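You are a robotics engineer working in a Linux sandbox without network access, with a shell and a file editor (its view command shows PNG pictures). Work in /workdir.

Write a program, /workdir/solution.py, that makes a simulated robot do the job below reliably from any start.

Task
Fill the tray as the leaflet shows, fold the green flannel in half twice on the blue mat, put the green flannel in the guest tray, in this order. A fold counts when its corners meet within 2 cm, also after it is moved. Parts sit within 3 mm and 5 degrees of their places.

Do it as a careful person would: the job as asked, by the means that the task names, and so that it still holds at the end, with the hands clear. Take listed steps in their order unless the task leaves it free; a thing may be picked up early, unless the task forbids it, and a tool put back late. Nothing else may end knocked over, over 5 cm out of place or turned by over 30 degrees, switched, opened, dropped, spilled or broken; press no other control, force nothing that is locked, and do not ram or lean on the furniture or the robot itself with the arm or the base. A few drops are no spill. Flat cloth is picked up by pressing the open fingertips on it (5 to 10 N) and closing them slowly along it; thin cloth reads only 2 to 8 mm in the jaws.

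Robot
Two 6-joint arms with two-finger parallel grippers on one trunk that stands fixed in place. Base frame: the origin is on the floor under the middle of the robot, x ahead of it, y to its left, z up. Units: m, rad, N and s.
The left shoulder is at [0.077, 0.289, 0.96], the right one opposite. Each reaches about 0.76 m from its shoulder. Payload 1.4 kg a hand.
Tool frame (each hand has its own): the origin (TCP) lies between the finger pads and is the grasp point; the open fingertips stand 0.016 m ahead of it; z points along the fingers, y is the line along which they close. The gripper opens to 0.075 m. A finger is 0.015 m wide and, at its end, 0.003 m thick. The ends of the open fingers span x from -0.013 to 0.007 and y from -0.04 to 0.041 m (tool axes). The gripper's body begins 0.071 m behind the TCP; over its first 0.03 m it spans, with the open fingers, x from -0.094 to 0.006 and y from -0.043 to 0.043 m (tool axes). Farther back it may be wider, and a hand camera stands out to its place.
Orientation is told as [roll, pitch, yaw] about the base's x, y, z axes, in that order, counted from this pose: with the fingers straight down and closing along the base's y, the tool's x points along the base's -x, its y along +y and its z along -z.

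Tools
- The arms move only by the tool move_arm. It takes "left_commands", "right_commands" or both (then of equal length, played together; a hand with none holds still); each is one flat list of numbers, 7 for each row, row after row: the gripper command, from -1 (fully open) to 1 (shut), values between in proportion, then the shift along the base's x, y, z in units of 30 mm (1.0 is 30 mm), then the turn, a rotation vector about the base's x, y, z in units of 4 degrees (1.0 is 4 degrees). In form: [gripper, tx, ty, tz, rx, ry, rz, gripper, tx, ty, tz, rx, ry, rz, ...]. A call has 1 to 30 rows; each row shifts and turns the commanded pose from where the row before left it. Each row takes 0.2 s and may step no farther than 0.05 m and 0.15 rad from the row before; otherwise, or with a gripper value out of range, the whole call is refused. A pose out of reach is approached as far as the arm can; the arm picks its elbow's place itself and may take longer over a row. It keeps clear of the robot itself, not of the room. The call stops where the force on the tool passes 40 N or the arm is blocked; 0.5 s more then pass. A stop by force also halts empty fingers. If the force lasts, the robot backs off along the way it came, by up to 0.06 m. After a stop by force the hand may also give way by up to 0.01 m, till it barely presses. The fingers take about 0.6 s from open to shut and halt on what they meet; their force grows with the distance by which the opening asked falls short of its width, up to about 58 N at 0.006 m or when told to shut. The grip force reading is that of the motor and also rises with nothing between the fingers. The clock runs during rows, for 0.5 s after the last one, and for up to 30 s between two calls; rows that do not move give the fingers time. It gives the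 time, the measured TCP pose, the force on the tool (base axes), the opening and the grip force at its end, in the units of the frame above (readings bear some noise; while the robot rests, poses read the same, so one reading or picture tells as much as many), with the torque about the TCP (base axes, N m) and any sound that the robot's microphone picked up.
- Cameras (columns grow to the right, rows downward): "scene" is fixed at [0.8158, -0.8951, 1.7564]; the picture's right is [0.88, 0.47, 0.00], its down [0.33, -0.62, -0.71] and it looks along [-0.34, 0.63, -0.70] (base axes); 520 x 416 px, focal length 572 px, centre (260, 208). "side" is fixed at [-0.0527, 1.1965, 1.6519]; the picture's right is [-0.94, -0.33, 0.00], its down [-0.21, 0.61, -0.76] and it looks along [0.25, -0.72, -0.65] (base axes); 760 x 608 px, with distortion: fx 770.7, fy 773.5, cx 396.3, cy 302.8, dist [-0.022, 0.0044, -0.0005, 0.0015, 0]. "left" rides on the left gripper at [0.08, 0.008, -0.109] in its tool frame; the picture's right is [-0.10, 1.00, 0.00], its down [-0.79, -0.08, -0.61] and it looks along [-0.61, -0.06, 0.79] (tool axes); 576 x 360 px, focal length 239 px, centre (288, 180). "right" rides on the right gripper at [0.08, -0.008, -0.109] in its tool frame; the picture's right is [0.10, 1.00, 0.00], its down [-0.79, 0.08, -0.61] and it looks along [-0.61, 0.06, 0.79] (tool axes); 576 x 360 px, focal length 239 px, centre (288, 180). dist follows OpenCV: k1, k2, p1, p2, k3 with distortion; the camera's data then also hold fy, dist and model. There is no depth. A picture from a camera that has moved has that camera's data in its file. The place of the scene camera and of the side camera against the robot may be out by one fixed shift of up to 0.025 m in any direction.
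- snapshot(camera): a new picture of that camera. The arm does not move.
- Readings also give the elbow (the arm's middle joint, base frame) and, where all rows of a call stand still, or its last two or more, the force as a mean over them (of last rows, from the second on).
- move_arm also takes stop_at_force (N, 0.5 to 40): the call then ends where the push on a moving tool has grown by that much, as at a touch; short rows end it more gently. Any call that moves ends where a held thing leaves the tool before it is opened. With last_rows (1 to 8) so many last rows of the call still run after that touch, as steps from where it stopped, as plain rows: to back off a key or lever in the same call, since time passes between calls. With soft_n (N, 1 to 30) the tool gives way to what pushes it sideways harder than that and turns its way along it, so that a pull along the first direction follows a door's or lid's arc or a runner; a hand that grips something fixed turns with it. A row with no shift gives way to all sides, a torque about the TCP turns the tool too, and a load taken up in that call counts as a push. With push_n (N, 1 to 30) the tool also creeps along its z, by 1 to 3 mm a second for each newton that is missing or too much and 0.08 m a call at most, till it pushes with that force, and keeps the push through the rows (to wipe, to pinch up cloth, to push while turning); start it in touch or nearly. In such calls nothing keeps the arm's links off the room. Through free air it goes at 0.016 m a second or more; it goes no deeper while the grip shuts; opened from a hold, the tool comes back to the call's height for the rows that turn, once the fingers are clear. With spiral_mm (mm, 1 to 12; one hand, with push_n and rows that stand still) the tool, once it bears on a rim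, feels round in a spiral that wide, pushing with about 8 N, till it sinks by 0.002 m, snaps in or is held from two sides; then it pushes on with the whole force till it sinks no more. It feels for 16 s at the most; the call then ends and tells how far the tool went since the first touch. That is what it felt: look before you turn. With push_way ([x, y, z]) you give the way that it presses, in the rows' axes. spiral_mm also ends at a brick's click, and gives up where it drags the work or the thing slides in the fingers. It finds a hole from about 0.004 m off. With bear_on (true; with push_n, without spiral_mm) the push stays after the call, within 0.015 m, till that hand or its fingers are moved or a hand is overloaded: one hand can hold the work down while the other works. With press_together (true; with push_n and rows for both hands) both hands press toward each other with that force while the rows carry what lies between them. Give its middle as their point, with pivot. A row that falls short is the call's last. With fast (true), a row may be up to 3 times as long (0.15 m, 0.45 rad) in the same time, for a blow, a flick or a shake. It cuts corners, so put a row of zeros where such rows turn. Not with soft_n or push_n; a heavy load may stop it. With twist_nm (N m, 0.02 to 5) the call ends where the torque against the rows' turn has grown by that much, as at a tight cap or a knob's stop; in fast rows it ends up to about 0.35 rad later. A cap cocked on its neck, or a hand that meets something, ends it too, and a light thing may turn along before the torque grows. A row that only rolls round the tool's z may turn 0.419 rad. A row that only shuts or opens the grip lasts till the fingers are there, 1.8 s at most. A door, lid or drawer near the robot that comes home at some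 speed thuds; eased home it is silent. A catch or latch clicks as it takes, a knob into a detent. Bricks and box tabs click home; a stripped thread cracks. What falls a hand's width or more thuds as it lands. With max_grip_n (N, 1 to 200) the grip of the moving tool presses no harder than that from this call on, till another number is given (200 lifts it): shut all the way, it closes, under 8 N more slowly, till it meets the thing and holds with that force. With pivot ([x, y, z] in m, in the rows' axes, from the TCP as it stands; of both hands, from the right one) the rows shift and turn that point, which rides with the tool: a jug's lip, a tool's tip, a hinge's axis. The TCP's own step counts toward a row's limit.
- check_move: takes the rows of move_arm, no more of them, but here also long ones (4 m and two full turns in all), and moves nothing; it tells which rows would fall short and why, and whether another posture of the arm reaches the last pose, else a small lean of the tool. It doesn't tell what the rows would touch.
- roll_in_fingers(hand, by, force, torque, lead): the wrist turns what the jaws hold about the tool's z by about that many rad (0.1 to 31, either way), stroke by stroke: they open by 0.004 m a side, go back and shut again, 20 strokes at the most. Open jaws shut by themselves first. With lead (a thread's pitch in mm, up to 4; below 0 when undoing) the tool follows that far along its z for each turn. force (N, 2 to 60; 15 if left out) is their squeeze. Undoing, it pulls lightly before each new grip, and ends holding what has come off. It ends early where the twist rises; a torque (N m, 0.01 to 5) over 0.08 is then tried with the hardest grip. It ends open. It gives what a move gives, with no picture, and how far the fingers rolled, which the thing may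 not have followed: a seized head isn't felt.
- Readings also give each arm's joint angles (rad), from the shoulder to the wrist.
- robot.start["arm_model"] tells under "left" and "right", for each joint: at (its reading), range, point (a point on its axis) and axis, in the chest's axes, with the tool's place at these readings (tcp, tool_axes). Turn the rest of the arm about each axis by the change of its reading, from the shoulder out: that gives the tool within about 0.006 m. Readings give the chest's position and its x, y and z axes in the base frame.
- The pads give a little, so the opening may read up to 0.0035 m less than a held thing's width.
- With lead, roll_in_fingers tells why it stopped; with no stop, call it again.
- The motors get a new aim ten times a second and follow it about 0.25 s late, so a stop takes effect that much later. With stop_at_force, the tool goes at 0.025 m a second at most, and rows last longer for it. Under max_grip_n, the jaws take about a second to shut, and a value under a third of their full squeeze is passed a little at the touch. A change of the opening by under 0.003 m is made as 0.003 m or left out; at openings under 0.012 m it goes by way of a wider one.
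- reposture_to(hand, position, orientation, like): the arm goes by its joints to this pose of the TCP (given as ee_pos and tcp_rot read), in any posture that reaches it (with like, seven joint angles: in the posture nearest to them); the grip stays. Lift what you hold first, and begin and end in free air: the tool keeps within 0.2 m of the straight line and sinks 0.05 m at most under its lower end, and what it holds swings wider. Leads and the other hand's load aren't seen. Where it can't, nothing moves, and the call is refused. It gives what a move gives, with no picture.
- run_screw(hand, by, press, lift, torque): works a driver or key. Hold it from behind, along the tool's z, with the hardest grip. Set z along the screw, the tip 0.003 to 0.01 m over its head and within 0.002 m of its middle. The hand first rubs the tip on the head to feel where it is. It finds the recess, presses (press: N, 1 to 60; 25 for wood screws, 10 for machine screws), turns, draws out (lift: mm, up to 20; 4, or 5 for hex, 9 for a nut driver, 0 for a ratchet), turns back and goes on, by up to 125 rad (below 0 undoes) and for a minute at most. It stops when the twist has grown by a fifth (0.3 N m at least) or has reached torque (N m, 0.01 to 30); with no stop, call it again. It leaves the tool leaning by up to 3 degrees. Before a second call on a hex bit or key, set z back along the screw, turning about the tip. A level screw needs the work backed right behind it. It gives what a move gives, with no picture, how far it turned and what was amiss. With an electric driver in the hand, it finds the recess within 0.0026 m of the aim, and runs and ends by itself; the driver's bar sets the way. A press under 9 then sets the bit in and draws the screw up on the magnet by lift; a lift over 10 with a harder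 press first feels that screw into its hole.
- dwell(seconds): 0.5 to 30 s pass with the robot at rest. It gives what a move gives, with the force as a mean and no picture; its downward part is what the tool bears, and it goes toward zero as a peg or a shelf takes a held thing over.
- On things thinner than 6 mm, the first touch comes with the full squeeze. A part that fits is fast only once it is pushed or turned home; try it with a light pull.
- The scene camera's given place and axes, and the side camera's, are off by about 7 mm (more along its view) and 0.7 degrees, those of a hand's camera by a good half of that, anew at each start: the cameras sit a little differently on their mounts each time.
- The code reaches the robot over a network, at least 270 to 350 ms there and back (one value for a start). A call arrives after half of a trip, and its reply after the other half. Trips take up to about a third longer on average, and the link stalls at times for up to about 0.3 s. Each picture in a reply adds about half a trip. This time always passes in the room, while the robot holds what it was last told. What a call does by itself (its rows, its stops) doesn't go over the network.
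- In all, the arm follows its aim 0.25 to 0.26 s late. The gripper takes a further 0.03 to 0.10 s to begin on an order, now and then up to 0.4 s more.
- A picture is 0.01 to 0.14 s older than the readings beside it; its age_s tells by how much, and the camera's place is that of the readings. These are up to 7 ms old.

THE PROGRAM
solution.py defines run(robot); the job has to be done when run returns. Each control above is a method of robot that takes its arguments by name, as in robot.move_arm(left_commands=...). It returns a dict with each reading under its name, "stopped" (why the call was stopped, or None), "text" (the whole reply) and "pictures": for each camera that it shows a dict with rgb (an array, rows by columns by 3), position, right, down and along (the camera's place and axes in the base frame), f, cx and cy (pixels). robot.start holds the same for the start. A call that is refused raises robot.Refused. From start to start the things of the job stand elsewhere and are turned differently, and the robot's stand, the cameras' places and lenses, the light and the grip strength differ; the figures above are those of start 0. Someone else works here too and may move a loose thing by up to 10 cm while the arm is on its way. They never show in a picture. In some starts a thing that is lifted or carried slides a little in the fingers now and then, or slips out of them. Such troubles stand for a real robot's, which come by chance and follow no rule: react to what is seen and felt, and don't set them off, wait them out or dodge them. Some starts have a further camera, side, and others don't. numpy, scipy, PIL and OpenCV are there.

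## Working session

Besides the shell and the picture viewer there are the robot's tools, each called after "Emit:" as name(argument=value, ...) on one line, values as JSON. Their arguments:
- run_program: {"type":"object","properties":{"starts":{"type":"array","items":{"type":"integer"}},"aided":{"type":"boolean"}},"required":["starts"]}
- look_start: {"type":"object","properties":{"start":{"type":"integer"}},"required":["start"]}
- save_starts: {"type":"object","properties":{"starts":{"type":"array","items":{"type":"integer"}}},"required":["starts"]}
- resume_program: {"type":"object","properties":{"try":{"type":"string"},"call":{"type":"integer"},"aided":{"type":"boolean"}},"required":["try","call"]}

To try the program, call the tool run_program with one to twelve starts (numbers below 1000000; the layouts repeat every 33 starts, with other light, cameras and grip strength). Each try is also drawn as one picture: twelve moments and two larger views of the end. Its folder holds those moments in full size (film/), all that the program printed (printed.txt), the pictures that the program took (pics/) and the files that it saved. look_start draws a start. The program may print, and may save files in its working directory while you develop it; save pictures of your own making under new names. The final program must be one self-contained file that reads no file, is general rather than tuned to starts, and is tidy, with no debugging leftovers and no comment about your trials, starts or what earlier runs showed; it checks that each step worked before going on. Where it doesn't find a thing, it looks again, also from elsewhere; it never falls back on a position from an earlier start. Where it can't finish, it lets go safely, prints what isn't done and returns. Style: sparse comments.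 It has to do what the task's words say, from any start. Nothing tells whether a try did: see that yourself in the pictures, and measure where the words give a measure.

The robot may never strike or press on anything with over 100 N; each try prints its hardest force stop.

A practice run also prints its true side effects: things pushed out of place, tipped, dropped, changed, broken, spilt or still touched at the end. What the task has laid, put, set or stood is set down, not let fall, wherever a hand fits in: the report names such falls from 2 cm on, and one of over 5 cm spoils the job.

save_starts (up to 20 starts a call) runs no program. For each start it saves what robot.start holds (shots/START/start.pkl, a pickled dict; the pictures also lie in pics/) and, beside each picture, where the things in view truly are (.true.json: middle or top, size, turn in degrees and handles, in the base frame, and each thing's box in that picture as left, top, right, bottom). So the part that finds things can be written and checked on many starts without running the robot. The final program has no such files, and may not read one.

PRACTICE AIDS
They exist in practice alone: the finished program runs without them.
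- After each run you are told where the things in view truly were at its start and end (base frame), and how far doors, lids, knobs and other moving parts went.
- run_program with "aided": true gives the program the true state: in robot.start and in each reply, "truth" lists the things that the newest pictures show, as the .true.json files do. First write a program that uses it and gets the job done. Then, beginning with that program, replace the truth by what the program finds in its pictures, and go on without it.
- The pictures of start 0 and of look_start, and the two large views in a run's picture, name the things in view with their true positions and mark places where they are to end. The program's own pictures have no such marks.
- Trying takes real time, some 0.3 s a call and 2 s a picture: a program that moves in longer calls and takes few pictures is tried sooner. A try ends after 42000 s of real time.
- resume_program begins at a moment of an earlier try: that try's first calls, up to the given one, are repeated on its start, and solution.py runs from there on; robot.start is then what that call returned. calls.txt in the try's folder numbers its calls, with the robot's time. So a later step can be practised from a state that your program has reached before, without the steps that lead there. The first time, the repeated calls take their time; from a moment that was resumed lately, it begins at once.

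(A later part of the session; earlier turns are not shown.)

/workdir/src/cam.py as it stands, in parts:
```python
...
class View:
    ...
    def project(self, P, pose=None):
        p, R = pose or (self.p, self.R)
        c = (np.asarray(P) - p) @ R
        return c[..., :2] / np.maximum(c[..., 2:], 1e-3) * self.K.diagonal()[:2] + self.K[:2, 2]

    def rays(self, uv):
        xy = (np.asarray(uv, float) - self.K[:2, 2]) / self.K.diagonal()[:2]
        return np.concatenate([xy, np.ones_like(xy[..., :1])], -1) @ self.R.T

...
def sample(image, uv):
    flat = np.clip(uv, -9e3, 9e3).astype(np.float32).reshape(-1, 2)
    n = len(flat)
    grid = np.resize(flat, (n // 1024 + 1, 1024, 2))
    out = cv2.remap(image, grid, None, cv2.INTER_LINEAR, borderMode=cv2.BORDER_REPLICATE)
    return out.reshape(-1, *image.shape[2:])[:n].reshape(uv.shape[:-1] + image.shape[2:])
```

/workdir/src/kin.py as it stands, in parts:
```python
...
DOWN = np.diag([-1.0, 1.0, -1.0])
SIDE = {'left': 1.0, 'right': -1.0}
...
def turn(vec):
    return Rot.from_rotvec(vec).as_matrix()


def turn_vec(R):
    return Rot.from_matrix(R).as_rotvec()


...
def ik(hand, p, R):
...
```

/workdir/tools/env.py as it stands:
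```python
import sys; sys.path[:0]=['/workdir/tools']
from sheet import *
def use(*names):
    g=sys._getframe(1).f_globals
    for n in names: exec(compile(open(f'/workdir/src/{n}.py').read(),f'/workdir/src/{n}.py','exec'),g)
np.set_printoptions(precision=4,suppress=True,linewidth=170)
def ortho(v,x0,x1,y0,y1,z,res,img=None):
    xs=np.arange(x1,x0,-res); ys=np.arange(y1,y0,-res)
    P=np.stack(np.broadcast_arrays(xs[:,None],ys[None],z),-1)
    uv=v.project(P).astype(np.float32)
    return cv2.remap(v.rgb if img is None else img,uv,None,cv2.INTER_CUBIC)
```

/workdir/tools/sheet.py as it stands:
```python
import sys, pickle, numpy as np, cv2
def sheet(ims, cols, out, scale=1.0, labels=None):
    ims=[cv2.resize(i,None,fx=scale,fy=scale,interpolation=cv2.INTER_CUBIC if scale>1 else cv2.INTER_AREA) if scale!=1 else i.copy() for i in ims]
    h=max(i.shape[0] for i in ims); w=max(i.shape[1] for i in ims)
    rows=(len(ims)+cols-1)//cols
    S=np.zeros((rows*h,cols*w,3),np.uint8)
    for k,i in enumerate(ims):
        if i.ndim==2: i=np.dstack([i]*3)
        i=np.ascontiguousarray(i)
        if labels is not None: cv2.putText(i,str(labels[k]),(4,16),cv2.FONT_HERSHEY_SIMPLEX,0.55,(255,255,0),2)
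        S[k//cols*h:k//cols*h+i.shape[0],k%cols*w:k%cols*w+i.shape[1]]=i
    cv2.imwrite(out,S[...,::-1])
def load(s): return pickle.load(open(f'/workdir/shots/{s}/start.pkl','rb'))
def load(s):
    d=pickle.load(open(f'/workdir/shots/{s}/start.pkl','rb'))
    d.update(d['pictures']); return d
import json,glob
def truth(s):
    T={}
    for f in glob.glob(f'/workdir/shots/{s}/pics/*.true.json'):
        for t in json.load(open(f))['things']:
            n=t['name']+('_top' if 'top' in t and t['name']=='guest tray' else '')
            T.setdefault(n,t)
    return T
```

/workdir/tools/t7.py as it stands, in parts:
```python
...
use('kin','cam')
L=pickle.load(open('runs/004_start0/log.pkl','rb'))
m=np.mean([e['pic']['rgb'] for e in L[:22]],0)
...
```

Emit:
run_program(starts=[15], aided=true)

```text
start 15: the program ran to its end; ended at 97 s after 58 calls; force stops 0; side effects: none; picture: runs/005_start15/film.png
truly, at the start (base frame, m): green mini bottle middle [0.448, -0.092, 0.781], turned -130.0 degrees; orange mini bottle middle [0.381, -0.175, 0.781], turned -68.0 degrees; pink mini bottle middle [0.194, -0.051, 0.781], turned -68.0 degrees; mini toothpaste middle [0.523, -0.159, 0.782], turned -101.0 degrees; teal dish middle [0.32, -0.084, 0.749], turned 1.0 degrees; lilac soap middle [0.201, -0.198, 0.751], turned -156.0 degrees; china pot middle [0.305, -0.204, 0.762], turned 17.0 degrees; red votive candle middle [0.515, -0.053, 0.754], turned -26.0 degrees; bamboo lid middle [0.22, -0.13, 0.753], turned 7.0 degrees; green flannel middle [0.456, 0.425, 0.765], its own corners [[0.562, 0.461, 0.744], [0.457, 0.39, 0.744], [0.496, 0.349, 0.746], [0.377, 0.564, 0.745]], 24% lying open; blue mat top [0.38, 0.525, 0.74], turned 90.0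 degrees; guest tray top [0.298, 0.1, 0.748], turned -90.0 degrees; guest tray middle [0.355, 0.1, 0.754], turned -90.0 degrees
truly, at the end (base frame, m): green mini bottle middle [0.448, -0.092, 0.781], turned -130.0 degrees; orange mini bottle middle [0.381, -0.175, 0.781], turned -68.0 degrees; pink mini bottle middle [0.194, -0.051, 0.781], turned -68.0 degrees; mini toothpaste middle [0.523, -0.159, 0.782], turned -101.0 degrees; teal dish middle [0.32, -0.084, 0.749], turned 1.0 degrees; lilac soap middle [0.201, -0.198, 0.751], turned -156.0 degrees; china pot middle [0.305, -0.204, 0.762], turned 17.0 degrees; red votive candle middle [0.515, -0.053, 0.754], turned -26.0 degrees; bamboo lid middle [0.22, -0.13, 0.753], turned 7.0 degrees; green flannel middle [0.456, 0.425, 0.765], its own corners [[0.562, 0.461, 0.744], [0.457, 0.39, 0.744], [0.496, 0.349, 0.746], [0.377, 0.564, 0.745]], 24% lying open; blue mat top [0.38, 0.525, 0.74], turned 90.0 degrees; guest tray top [0.298, 0.1, 0.748], turned -90.0 degrees; guest tray middle [0.355, 0.1, 0.754], turned -90.0 degrees; yellow t-shirt middle [0.682, 0.685, 0.764], its own corners (two of the hem, then the upper outer ends) [[0.656, 0.637, 0.742], [0.625, 0.703, 0.742], [0.651, 0.732, 0.741], [0.739, 0.606, 0.746]], the middle of its top edge [0.678, 0.736, 0.75], 26% lying open
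```

```bash
cd /workdir; grep -v err runs/005_start15/say.txt | cut -c1-200; python3 -c "
import sys; sys.path.insert(0,'tools')
from sheet import *
L=pickle.load(open('runs/005_start15/log.pkl','rb'))
print([(i,e['tag']) for i,e in enumerate(L)])
ii=[i for i,e in enumerate(L) if e['tag']=='leaflet']
sheet([L[i]['pic']['rgb'][::-1,::-1][140:] for i in ii[:3]],1,'v/a.png',2.6)
ii=[i for i,e in enumerate(L) if e['tag'] not in ('leaflet','open','far','cloth')]
sheet([L[i]['pic']['rgb'][::-1,::-1][(40 if L[i]['tag']=='side' else 130):(270 if L[i]['tag']=='side' else 360),150:420] for i in ii],4,'v/b.png',1.7,ii)
"
```

```text
[]
[ 0.6195 -0.0031  0.8749] 0.8
[ 0.6389 -0.108   0.8696] 0.7
[0.6375 0.0585 0.8528] 0.8
[ 0.6817 -0.0013  0.9649] 0.8
UNREACH [ 0.6817 -0.0013  0.9649] None
UNREACH [0.4331 0.4178 0.9984] [-0.3058  0.83    0.5817  1.7799  1.5708 -0.    ]
UNREACH [0.4689 0.4291 0.9209] None
[(0, 'open'), (1, 'open'), (2, 'open'), (3, 'open'), (4, 'open'), (5, 'open'), (6, 'open'), (7, 'open'), (8, 'open'), (9, 'open'), (10, 'side'), (11, 'side'), (12, 'far'), (13, 'leaflet'), (14, 'leaflet'), (15, 'green mini bottle'), (16, 'orange mini bottle'), (17, 'pink mini bottle'), (18, 'mini toothpaste'), (19, 'teal dish'), (20, 'lilac soap'), (21, 'china pot'), (22, 'red votive candle'), (23, 'bamboo lid'), (24, 'cloth'), (25, 'cloth')]
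```

View /workdir/v/a.png

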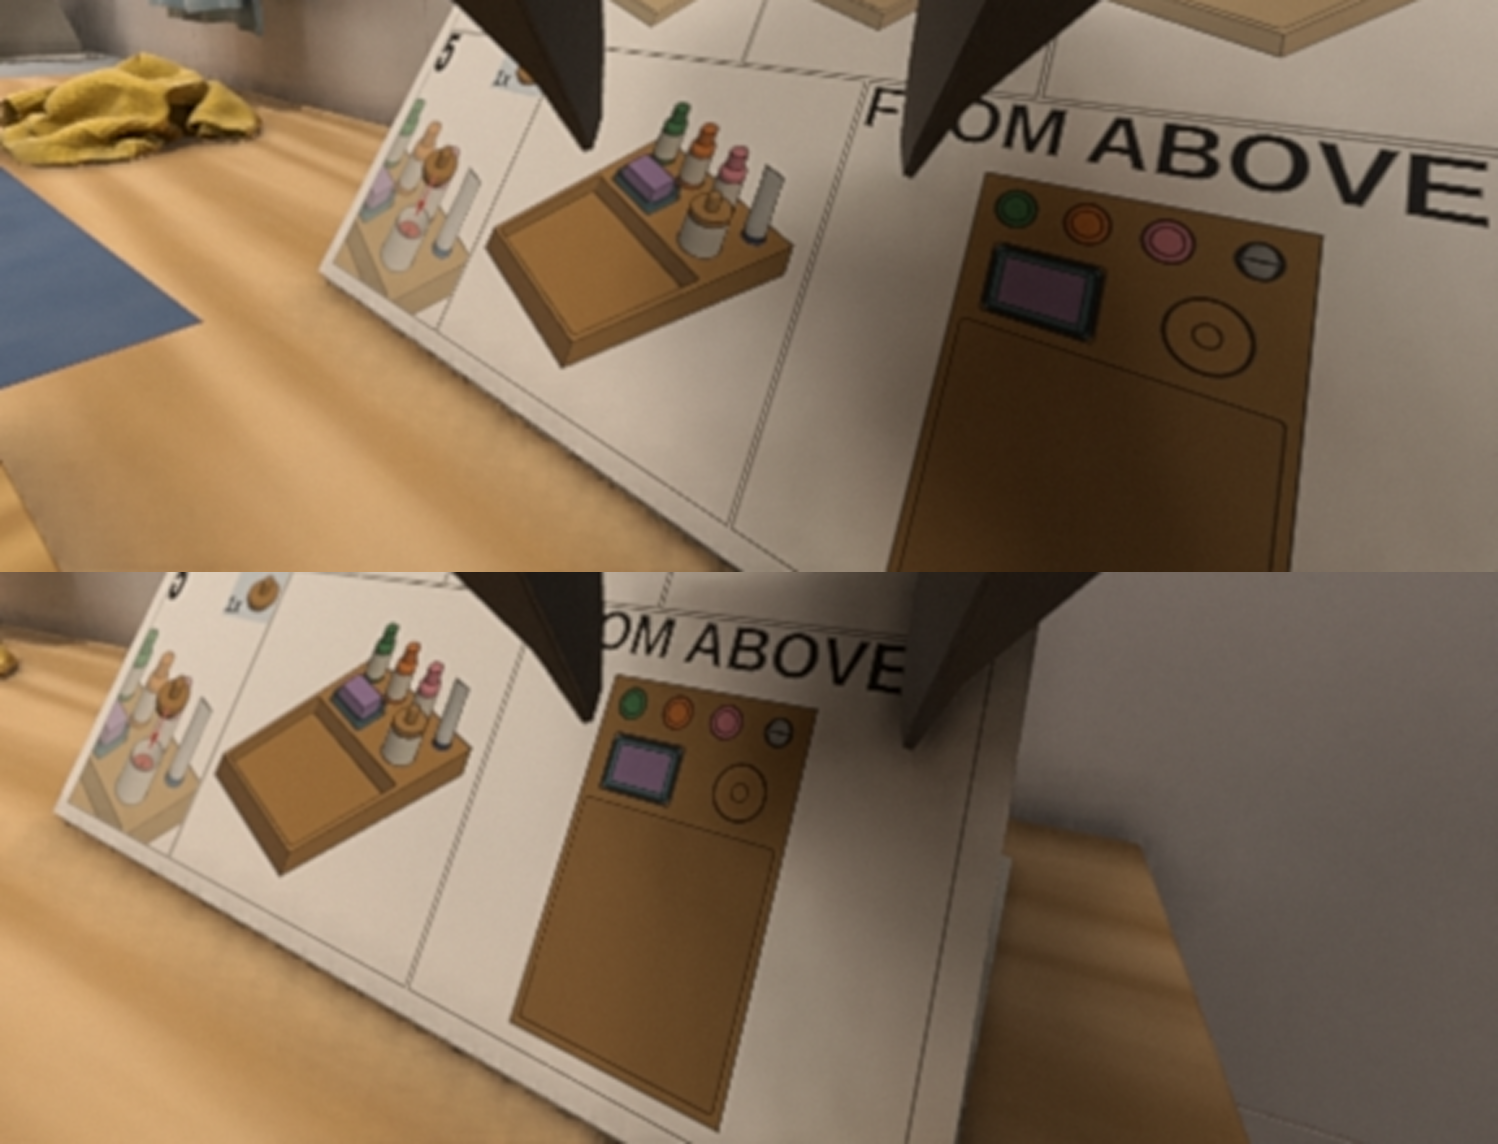

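View /workdir/v/b.png

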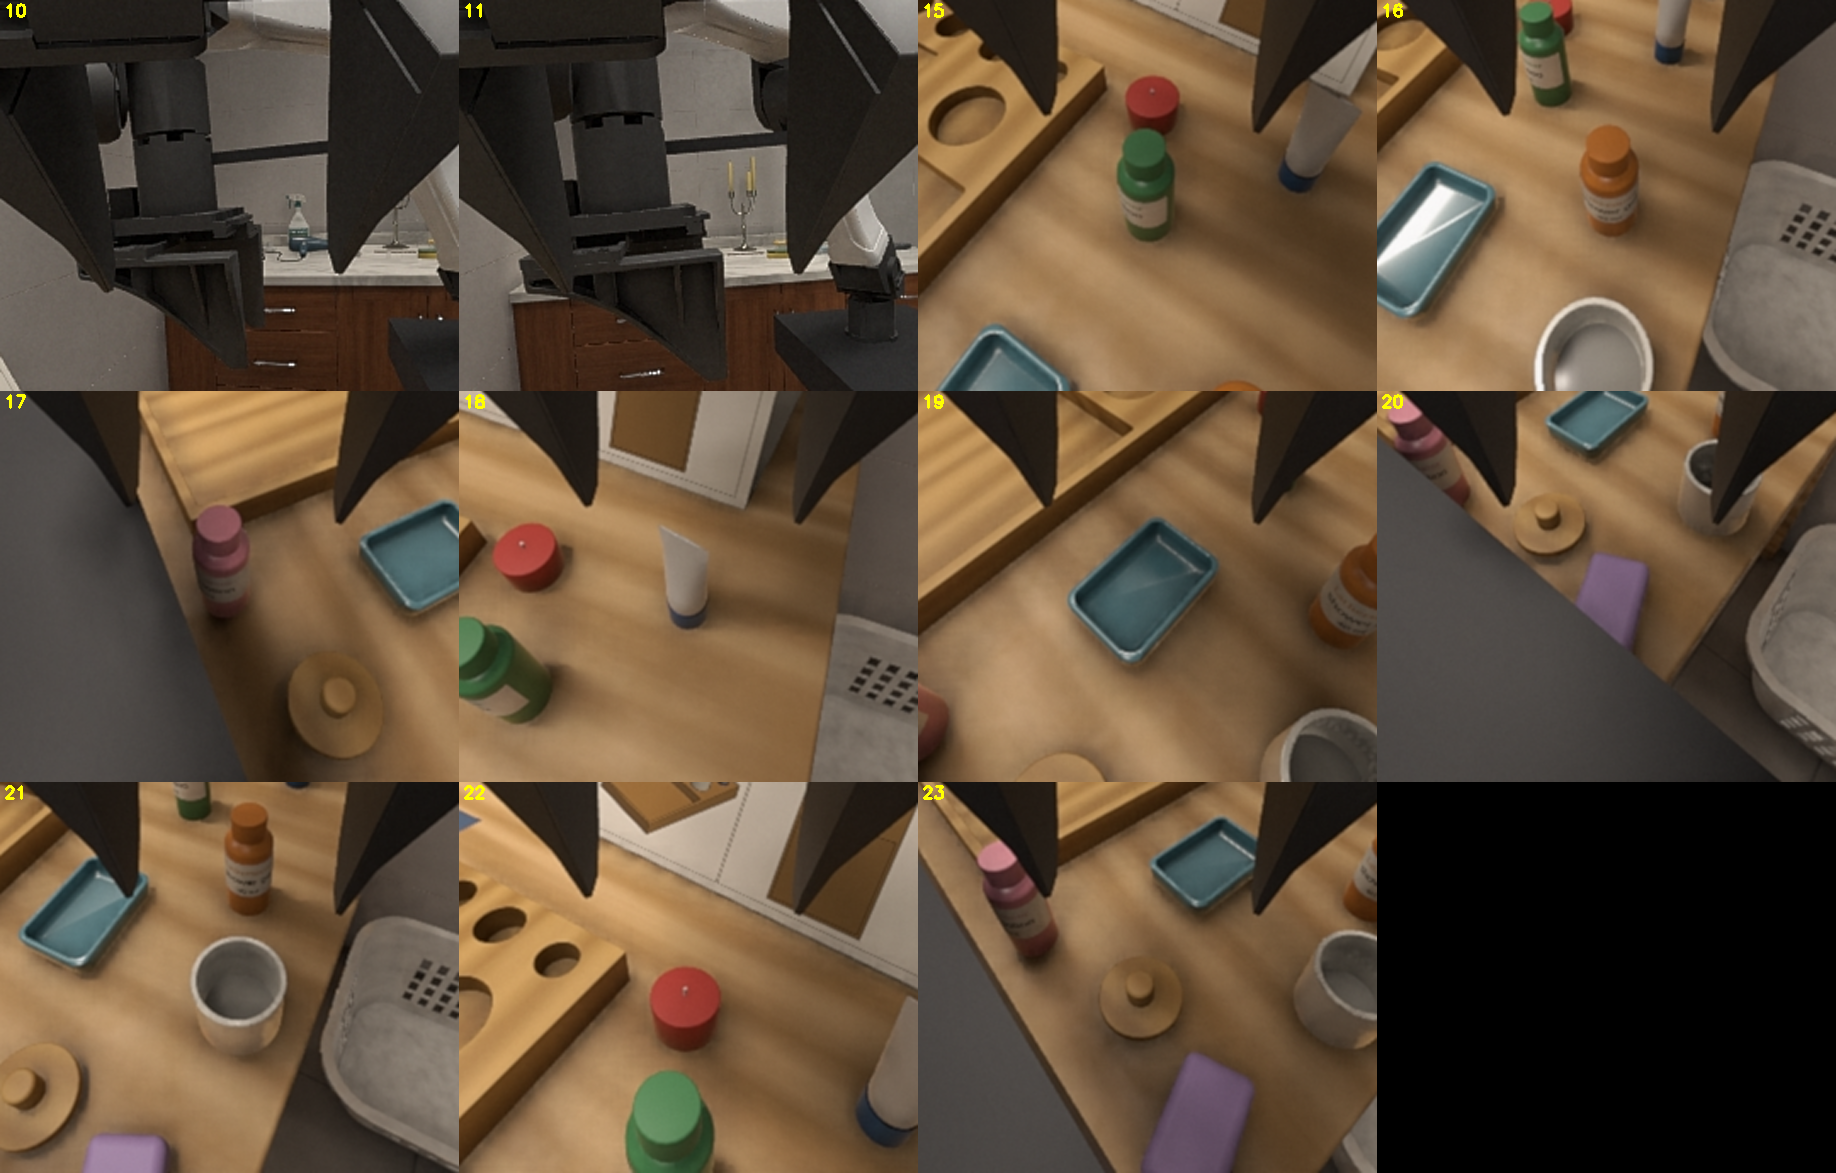

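```bash
cd /workdir
cat > tools/t8.py <<'E'
from env import *
use('kin','cam')
L=pickle.load(open('runs/005_start15/log.pkl','rb'))
sheet([L[i]['pic']['rgb'][:220,100:480] for i in (24,25)],2,'v/a.png',2.4)
print([t for t in L[25]['truth'] if 'flannel' in t['name']])
print([(e['read'][e['cam']+'_opening']) for e in L[:10]])
# side profile of the right gripper
e=L[11]; v=View(e['pic']); rd=e['read']; pr=np.array(rd['right_ee_pos']); Rr=Rot.from_euler('xyz',rd['right_tcp_rot']).as_matrix()@DOWN
xs=np.arange(-0.13,0.13,0.0005); zs=np.arange(-0.2,0.04,0.0005)
P=np.stack(np.broadcast_arrays(xs[None],0.04,zs[:,None]),-1)@Rr.T+pr
im=cv2.remap((255*(v.rgb/255)**0.5).astype(np.uint8),v.project(P).astype(np.float32),None,cv2.INTER_CUBIC)
for k in range(0,520,40): im[:,k,2]=200; im[min(k,479),:,2]=200
sheet([im]+[(255*(L[i]['pic']['rgb']/255)**0.6).astype(np.uint8) for i in (7,8)],3,'v/b.png')
E
python3 tools/t8.py
```

```text
[{'name': 'green flannel', 'centre': [0.456, 0.425, 0.765], 'corners': [[0.377, 0.564, 0.745], [0.416, 0.322, 0.756], [0.496, 0.349, 0.746], [0.538, 0.485, 0.755]], 'top_z': 0.812, 'own_corners': [[0.562, 0.461, 0.744], [0.457, 0.39, 0.744], [0.496, 0.349, 0.746], [0.377, 0.564, 0.745]], 'lies_open': 0.24}]
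[0.0751, 0.053, 0.0258, 0.0, 0.0748, 0.0751, 0.053, 0.0258, 0.0, 0.0751]
```

View /workdir/v/a.png

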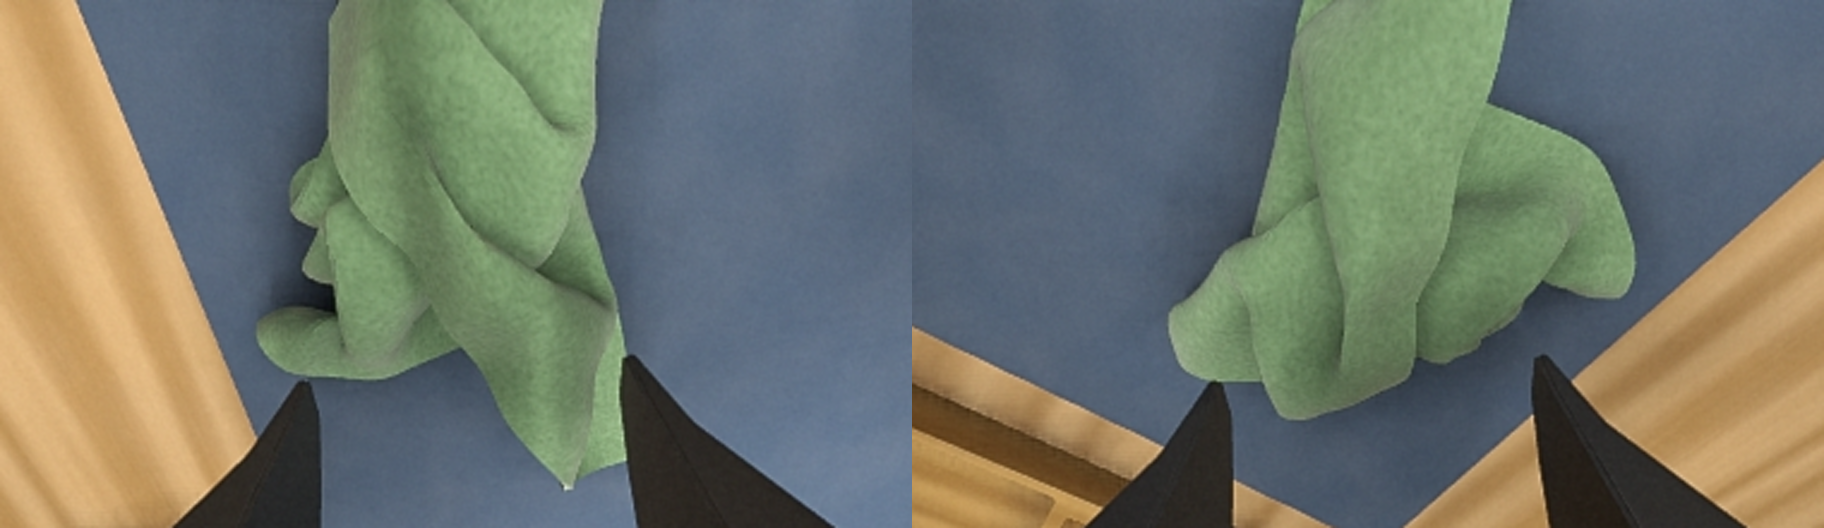

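View /workdir/v/b.png

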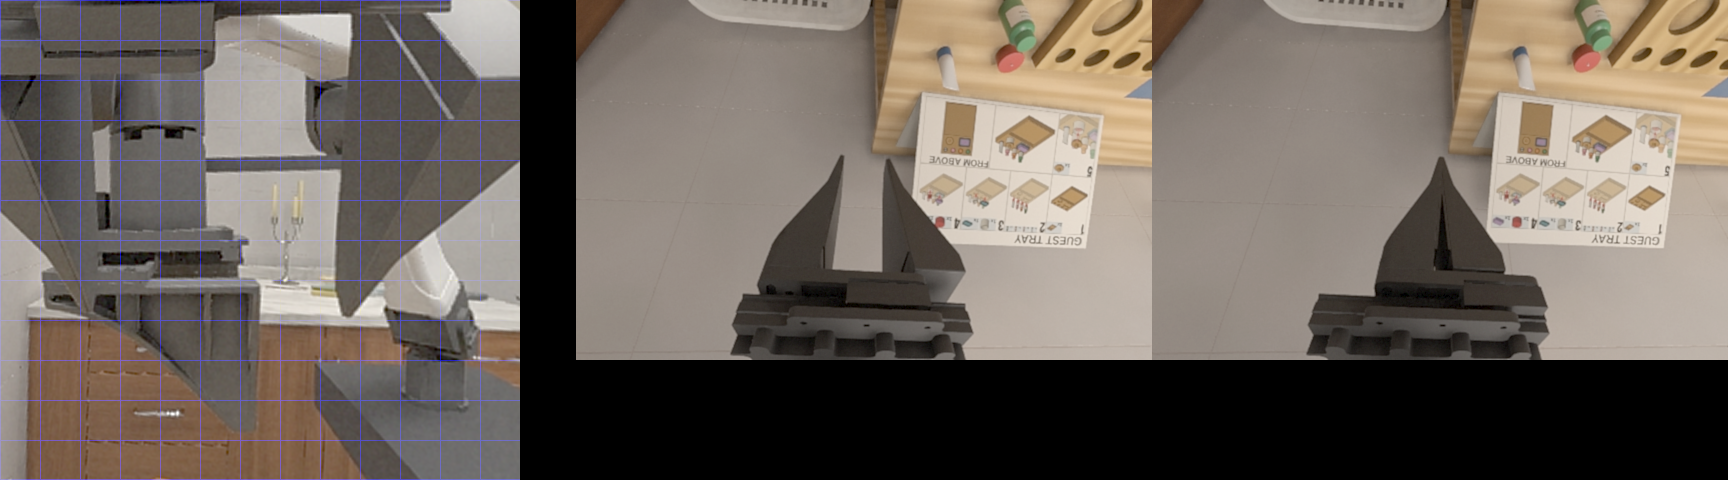

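```bash
cd /workdir
cat > tools/t9.py <<'E'
from env import *
use('kin','cam')
from scipy.optimize import least_squares
L=pickle.load(open('runs/004_start0/log.pkl','rb'))
def nominal(h):
    s=SIDE[h]; al=np.array([-0.08,-0.008*s,0.104]); return al
def toolview(pic,rd,h):
    v=View(pic); pr=np.array(rd[h+'_ee_pos']); Rr=Rot.from_euler('xyz',rd[h+'_tcp_rot']).as_matrix()@DOWN
    v.p=Rr.T@(v.p-pr); v.R=Rr.T@v.R; return v
V={h:[toolview(load(s)[h],load(s),h) for s in range(40)] for h in SIDE}
NOM={h:(np.mean([v.p for v in V[h]],0),Rot.from_matrix([v.R for v in V[h]]).mean().as_matrix()) for h in SIDE}
for h in SIDE:
    print(h,NOM[h][0],np.std([v.p for v in V[h]],0),turn_vec(NOM[h][1]))
    for v in V[h]: v.p,v.R=NOM[h]
ref=View(L[0]['pic']); ref.rgb=np.mean([e['pic']['rgb'] for e in L[:22]],0); ref.p,ref.R=NOM['right']
# polylines in the picture (edge coordinates), plane they lie in, side of the dark
lines=[([(221,150.5),(201,176),(134,228)],('x',0.006),1),([(126,238),(98,278)],('x',0.006),1),([(226,155),(226.3,166),(211.5,264)],('y',-0.0375),-1),
       ([(346,163),(343,175),(344,296)],('y',0.0375),1),([(351.5,161.5),(371,189),(441,258)],('x',0.006),-1),([(443,260),(451,274)],('x',0.006),-1),
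       ([(222.5,149.7),(225,150.7)],('x',0.006),-1),([(347,161.3),(350.3,160.6)],('x',0.006),-1)]
def edge(img,uv,n,rng):
    s=np.arange(-rng-1,rng+1.01,0.25); pr=sample(img,uv[:,None]+s[None,:,None]*n[:,None]); g=ndimage.gaussian_filter1d(pr,2.5,axis=1,order=1)[:,4:-4]*4; s=s[4:-4]
    i=np.clip(g.argmax(1),1,len(s)-2); r=np.arange(len(i)); a,b,c=g[r,i-1],g[r,i],g[r,i+1]
    return s[i]+0.25*np.clip(0.5*(a-c)/np.minimum(a-2*b+c,-1e-9),-1,1),b
img=ref.rgb.mean(2).astype(np.float32); segs=[]
for pts,pl,sg in lines:
    pts=np.array(pts)-0.5
    for a,b in zip(pts,pts[1:]):
        t=(b-a)/np.linalg.norm(b-a); n=sg*np.array([-t[1],t[0]]); k=np.linspace(0.15,0.85,9); uv=a+k[:,None]*(b-a)
        d,st=edge(img,uv,np.tile(n,(9,1)),2.5); c=np.polyfit(k,d,1); segs.append((a+n*c[1],b+n*(c[0]+c[1]),pl,sg))
def model(x):
    ref.p,ref.R=NOM['right'][0]+x[:3],turn(x[3:])@NOM['right'][1]; out=[]
    for a,b,(ax,val),sg in segs:
        d=ref.rays(np.array([a,b])); j='xy'.index(ax); P=ref.p+d*((val-ref.p[j])/d[:,j:j+1]); out.append(P if sg>0 else P[::-1])
    return np.array(out)
def fit(v,M,x0=None):
    img=np.sqrt(v.rgb.astype(np.float32).mean(2)); P=[];T=[]
    for a,b in M:
        n=max(2,int(np.linalg.norm(b-a)/0.003)); P+=list(a+(np.arange(n)[:,None]+.5)/n*(b-a)); T+=[(b-a)*1e-2]*n
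    P=np.array(P);T=np.array(T); mv=lambda x:(v.p+x[:3],turn(x[3:])@v.R)
    uv=v.project(P); t=v.project(P+T)-uv; n=np.stack([-t[:,1],t[:,0]],1); n/=np.linalg.norm(n,axis=1,keepdims=True)
    if x0 is None:
        b=cv2.GaussianBlur(img,(0,0),2); gr=np.dstack([cv2.Sobel(b,-1,1,0),cv2.Sobel(b,-1,0,1)])/8
        a=np.arange(-0.009,0.0091,0.001); W=np.stack(np.meshgrid(a,a,a),-1).reshape(-1,3)
        sc=np.clip((sample(gr,v.project(P[None,::2]-W[:,None]))*n[::2]).sum(-1),-0.1,0.25).sum(1); x=np.r_[W[sc.argmax()],0,0,0]
    else: x=x0
    for rng in (4,3,2,2):
        uv=v.project(P,mv(x)); d,st=edge(img,uv,n,rng); q=uv+n*d[:,None]; ok=st>0.25
        o=least_squares(lambda x:np.r_[((v.project(P,mv(x))-q)*n).sum(1)[ok],x[:3]/0.02,x[3:]/0.02],x,loss='cauchy',f_scale=0.4,x_scale=0.01); x=o.x
    return x,np.median(np.abs(o.fun)),ok.mean()
x=np.zeros(6); X0={}
for it in range(4):
    M=model(x); R={(h,i):fit(v,M,X0.get((h,i))) for h in SIDE for i,v in enumerate(V[h])}
    A=np.array([r[0] for r in R.values()]); good=np.array([r[1]<0.2 for r in R.values()]); m=A[good].mean(0); X0={k:r[0]-m for k,r in R.items()}
    print(it,good.sum(),np.median([r[1] for r in R.values()]),m*1000,A[good].std(0)*1000); x-=m
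print(x*1000,np.abs(A[good]).max(0)*1000, A[:40].mean(0)*1000,A[40:].mean(0)*1000); print((model(x)*1000).round(1).reshape(-1,6).tolist())
E
python3 tools/t9.py
```

```text
left [ 0.08    0.0077 -0.1094] [0.0006 0.0005 0.0003] [-0.4965 -0.5473  1.6015]
right [ 0.0801 -0.0077 -0.1093] [0.0006 0.0005 0.0002] [-0.5337 -0.4838  1.4154]
0 44 0.19394797581871134 [-2.9353 -0.6843  1.6923  1.8558 -5.3999  2.3738] [3.2999 2.5031 3.4053 3.7773 5.2451 3.6379]
1 50 0.18429829467260272 [-0.7577  1.1367  1.0634  5.1879  1.2544  7.1137] [ 3.3642  2.8918  4.076  10.0123  5.8918 15.6114]
2 38 0.2011269763773038 [-0.2185 -1.4532 -0.9407 -6.0564 -1.466  -9.4536] [3.279  1.9973 3.7698 4.6142 4.8344 7.8549]
3 35 0.20884390995941246 [ 0.0241 -0.1005 -0.2047  0.0856 -0.1952 -0.8741] [3.276  2.1138 3.8252 3.6329 5.0386 6.53  ]
[ 3.8874  1.1013 -1.6102 -1.0728  5.8067  0.8402] [ 8.0456  4.5494  7.8705 10.5946  9.9545 18.9174] [ 0.1807  5.4878  2.6848 21.5981  3.751  28.5121] [ 0.2808  0.2128  0.1554 -0.952  -0.1025 -1.8684]
[[6.0, -40.0, 16.1, 6.0, -44.6, -10.5], [6.0, -44.6, -10.5, 6.0, -60.0, -47.3], [6.0, -60.8, -52.1, 6.0, -60.8, -68.6], [-7.1, -37.5, 18.8, 1.9, -37.5, 17.9], [-39.8, -37.5, -32.1, -8.1, -37.5, 20.0], [6.2, 37.5, 13.0, -3.2, 37.5, 13.4], [-4.6, 37.5, 15.2, -44.7, 37.5, -44.4], [6.0, 46.3, -11.0, 6.0, 41.4, 15.8], [6.0, 63.9, -52.7, 6.0, 46.4, -10.9], [6.0, 64.1, -59.9, 6.0, 64.1, -53.8], [6.0, -37.5, 16.2, 6.0, -39.2, 17.0], [6.0, 40.7, 16.5, 6.0, 38.4, 15.6]]
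```

```bash
cd /workdir; cat > tools/t10.py <<'E'
exec(open('tools/t9.py').read().split('x=np.zeros(6); X0')[0])
M=model(np.array([0.0039,0.001,-0.0016,0,0.005,0]))
L15=pickle.load(open('runs/005_start15/log.pkl','rb'))
groups=[]
for h in SIDE:
    g=[]
    for e in L15[:10]:
        if e['cam']==h and e['read'][h+'_opening']>0.01:
            v=View(e['pic']); v.p,v.R=NOM[h]; v.op=e['read'][h+'_opening']; g.append(v)
    groups.append(g)
for h in SIDE:
    for v in V[h]: v.op=0.075; groups.append([v])
X=[fit(g[0],M)[0] for g in groups]
NS=[max(3,int(np.linalg.norm(b-a)/0.003)) for a,b in M]; SI=np.repeat(np.arange(len(M)),NS); F=np.concatenate([0.1+0.8*(np.arange(n)+.5)/n for n in NS])[:,None]; SG=np.sign(M[SI,0,1])[:,None]
def pts(M,op): return M[SI,0]*(1-F)+M[SI,1]*F+SG*[0,(op-0.075)/2,0]
mv=lambda v,x:(v.p+x[:3],turn(x[3:])@v.R)
M0=M.copy(); pri=np.diag([1/.003]*3+[1/.004]*3)
for it,rng in enumerate((5,4,4,3,3,3,2,2,2,2,2,2)):
    H=np.eye(M.size)*(0.2/0.004)**2; b=H@(M-M0).ravel(); st=[]; keep=[]
    for gi,g in enumerate(groups):
        obs=[]
        for v in g:
            P=pts(M,v.op); uv=v.project(P,mv(v,X[gi])); t=v.project(P+(M[SI,1]-M[SI,0])*.01,mv(v,X[gi]))-uv; n=np.stack([-t[:,1],t[:,0]],1); n/=np.linalg.norm(n,axis=1,keepdims=True)
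            d,s=edge(v.rgb.astype(np.float32).mean(2),uv,n,rng); obs.append((v,uv+n*d[:,None],n,s>6))
        f=lambda x,M: np.concatenate([((v.project(pts(M,v.op),mv(v,x))-q)*n).sum(1)*ok for v,q,n,ok in obs])
        r=f(X[gi],M); w=1/np.sqrt(1+(r/(0.15*rng))**2); st.append(np.median(np.abs(r)))
        Jx=np.array([(f(X[gi]+np.eye(6)[j]*1e-6,M)-r)/1e-6 for j in range(6)]).T*w[:,None]
        Jm=np.array([(f(X[gi],M+np.eye(M.size)[j].reshape(M.shape)*1e-6)-r)/1e-6 for j in range(M.size)]).T*w[:,None]
        A=np.linalg.inv(Jx.T@Jx+0.2*pri@pri); gx=Jx.T@(r*w)+0.2*pri@pri@X[gi]; C=Jx.T@Jm; k=6 if gi<2 else 1
        H+=k*(Jm.T@Jm-C.T@A@C); b+=k*(Jm.T@(r*w)-C.T@A@gx); keep.append((A,gx,C))
    dm=-np.linalg.solve(H,b); M=M+dm.reshape(M.shape)
    for gi,(A,gx,C) in enumerate(keep): X[gi]=X[gi]-A@(gx+C@dm)
A=np.array(X)[2:]*1000; print(np.round(st[:2],2),np.percentile(st,[50,90,100]),A[:40].mean(0),A[40:].mean(0),A.std(0),np.abs(A).max(0),np.array(X[:2])*1000)
print((M*1000).round(1).reshape(-1,6).tolist())
E
time python3 tools/t10.py
```

```text
left [ 0.08    0.0077 -0.1094] [0.0006 0.0005 0.0003] [-0.4965 -0.5473  1.6015]
right [ 0.0801 -0.0077 -0.1093] [0.0006 0.0005 0.0002] [-0.5337 -0.4838  1.4154]
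[0.12 0.08] [0.1017 0.1269 0.164 ] [ 0.4368  0.2973  0.2774  0.8603 -0.2038  0.0765] [-0.78    0.255  -0.6861 -1.085  -0.3104  0.0154] [3.594  2.1623 3.9387 3.4689 3.2686 2.3792] [8.1523 4.8558 8.9004 8.8753 8.0104 5.5859] [[-2.464  -3.1148  6.5876  2.4972 -1.4988 -3.921 ]
 [ 4.968  -0.5782 -3.879  -1.5014  4.9381  1.952 ]]
[[5.1, -39.8, 15.8, 5.1, -44.5, -10.8], [5.3, -44.2, -10.9, 5.6, -59.4, -47.8], [11.9, -56.3, -55.6, 3.6, -61.8, -67.6], [-6.5, -37.2, 15.4, 2.3, -37.5, 16.2], [-44.7, -38.8, -27.8, -4.9, -36.7, 16.7], [5.5, 38.6, 15.9, -3.7, 38.1, 14.7], [-5.2, 37.6, 15.8, -52.6, 40.5, -37.2], [5.1, 45.7, -11.1, 5.0, 41.0, 15.7], [5.5, 62.8, -53.2, 5.3, 45.4, -11.2], [7.7, 61.3, -60.0, 7.5, 61.1, -53.9], [5.2, -38.4, 15.1, 7.1, -40.3, 14.1], [5.8, 41.1, 15.3, 4.3, 38.4, 15.7]]
real	0m12.019s
user	0m19.266s
sys	0m0.413s
```

```bash
cd /workdir; cat > tools/t11.py <<'E'
from env import *
use('kin','cam')
for s in (0,2,10):
  L=pickle.load(open(f'runs/004_start{s}/log.pkl','rb'))
  for h in SIDE:
    E=[e for e in L if e['cam']==h]
    qc=np.array([ik(h,*e['cmd'][h]) for e in E]); q=np.array([ik(h,np.array(e['read'][h+'_ee_pos']),Rot.from_euler('xyz',e['read'][h+'_tcp_rot']).as_matrix()@DOWN) for e in E])
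    q=np.array([np.delete(e['read'][h+'_joint angles'],2) for e in E])
    d=np.diff(qc,axis=0); er=(q-qc)[1:]*1000; out=[]
    for j in range(6):
        m=np.abs(d[:,j])>0.03; A=np.c_[np.ones(m.sum()),np.sign(d[m,j])]; c=np.linalg.lstsq(A,er[m,j],rcond=None)[0]; out.append(f'{c[0]:5.1f}{c[1]:+5.1f}s~{np.std(er[m,j]-A@c):.1f}')
    print(s,h,'|'.join(out))
E
python3 tools/t11.py
```

```text
0 left   0.1 -2.4s~2.3|  0.7 -7.0s~5.5|  1.5 -5.6s~7.7| -0.7 -4.9s~5.2| -0.2 -4.8s~3.2|  0.2 -3.3s~3.4
0 right   0.0 -1.0s~2.6|  0.1 -7.8s~3.6|  1.3 -6.1s~5.1| -1.5 -3.1s~5.2| -0.4 -5.3s~2.4| -0.8 -5.2s~4.0
2 left   1.8 -1.6s~1.8| -0.2 -7.0s~5.0| -3.2 -5.9s~8.3|  4.3 -6.6s~5.2|  1.0 -4.5s~2.4|  0.6 -3.5s~2.2
2 right   0.8 -3.5s~2.1| -0.4 -7.4s~5.7|  2.3 -5.7s~9.3| -1.0 -4.3s~5.9|  0.1 -3.7s~2.9| -0.1 -3.7s~3.7
10 left  -1.8 -2.8s~3.5|  1.7 -7.0s~3.4| -1.3 -6.4s~7.1|  0.1 -6.2s~5.7| -0.6 -5.1s~2.5| -1.4 -4.2s~3.4
10 right   1.6 -2.1s~3.1| -4.3 -6.4s~5.1|  7.7 -4.5s~8.8| -1.3 -4.5s~7.0|  1.8 -2.7s~3.0|  2.3 -3.7s~2.9
```

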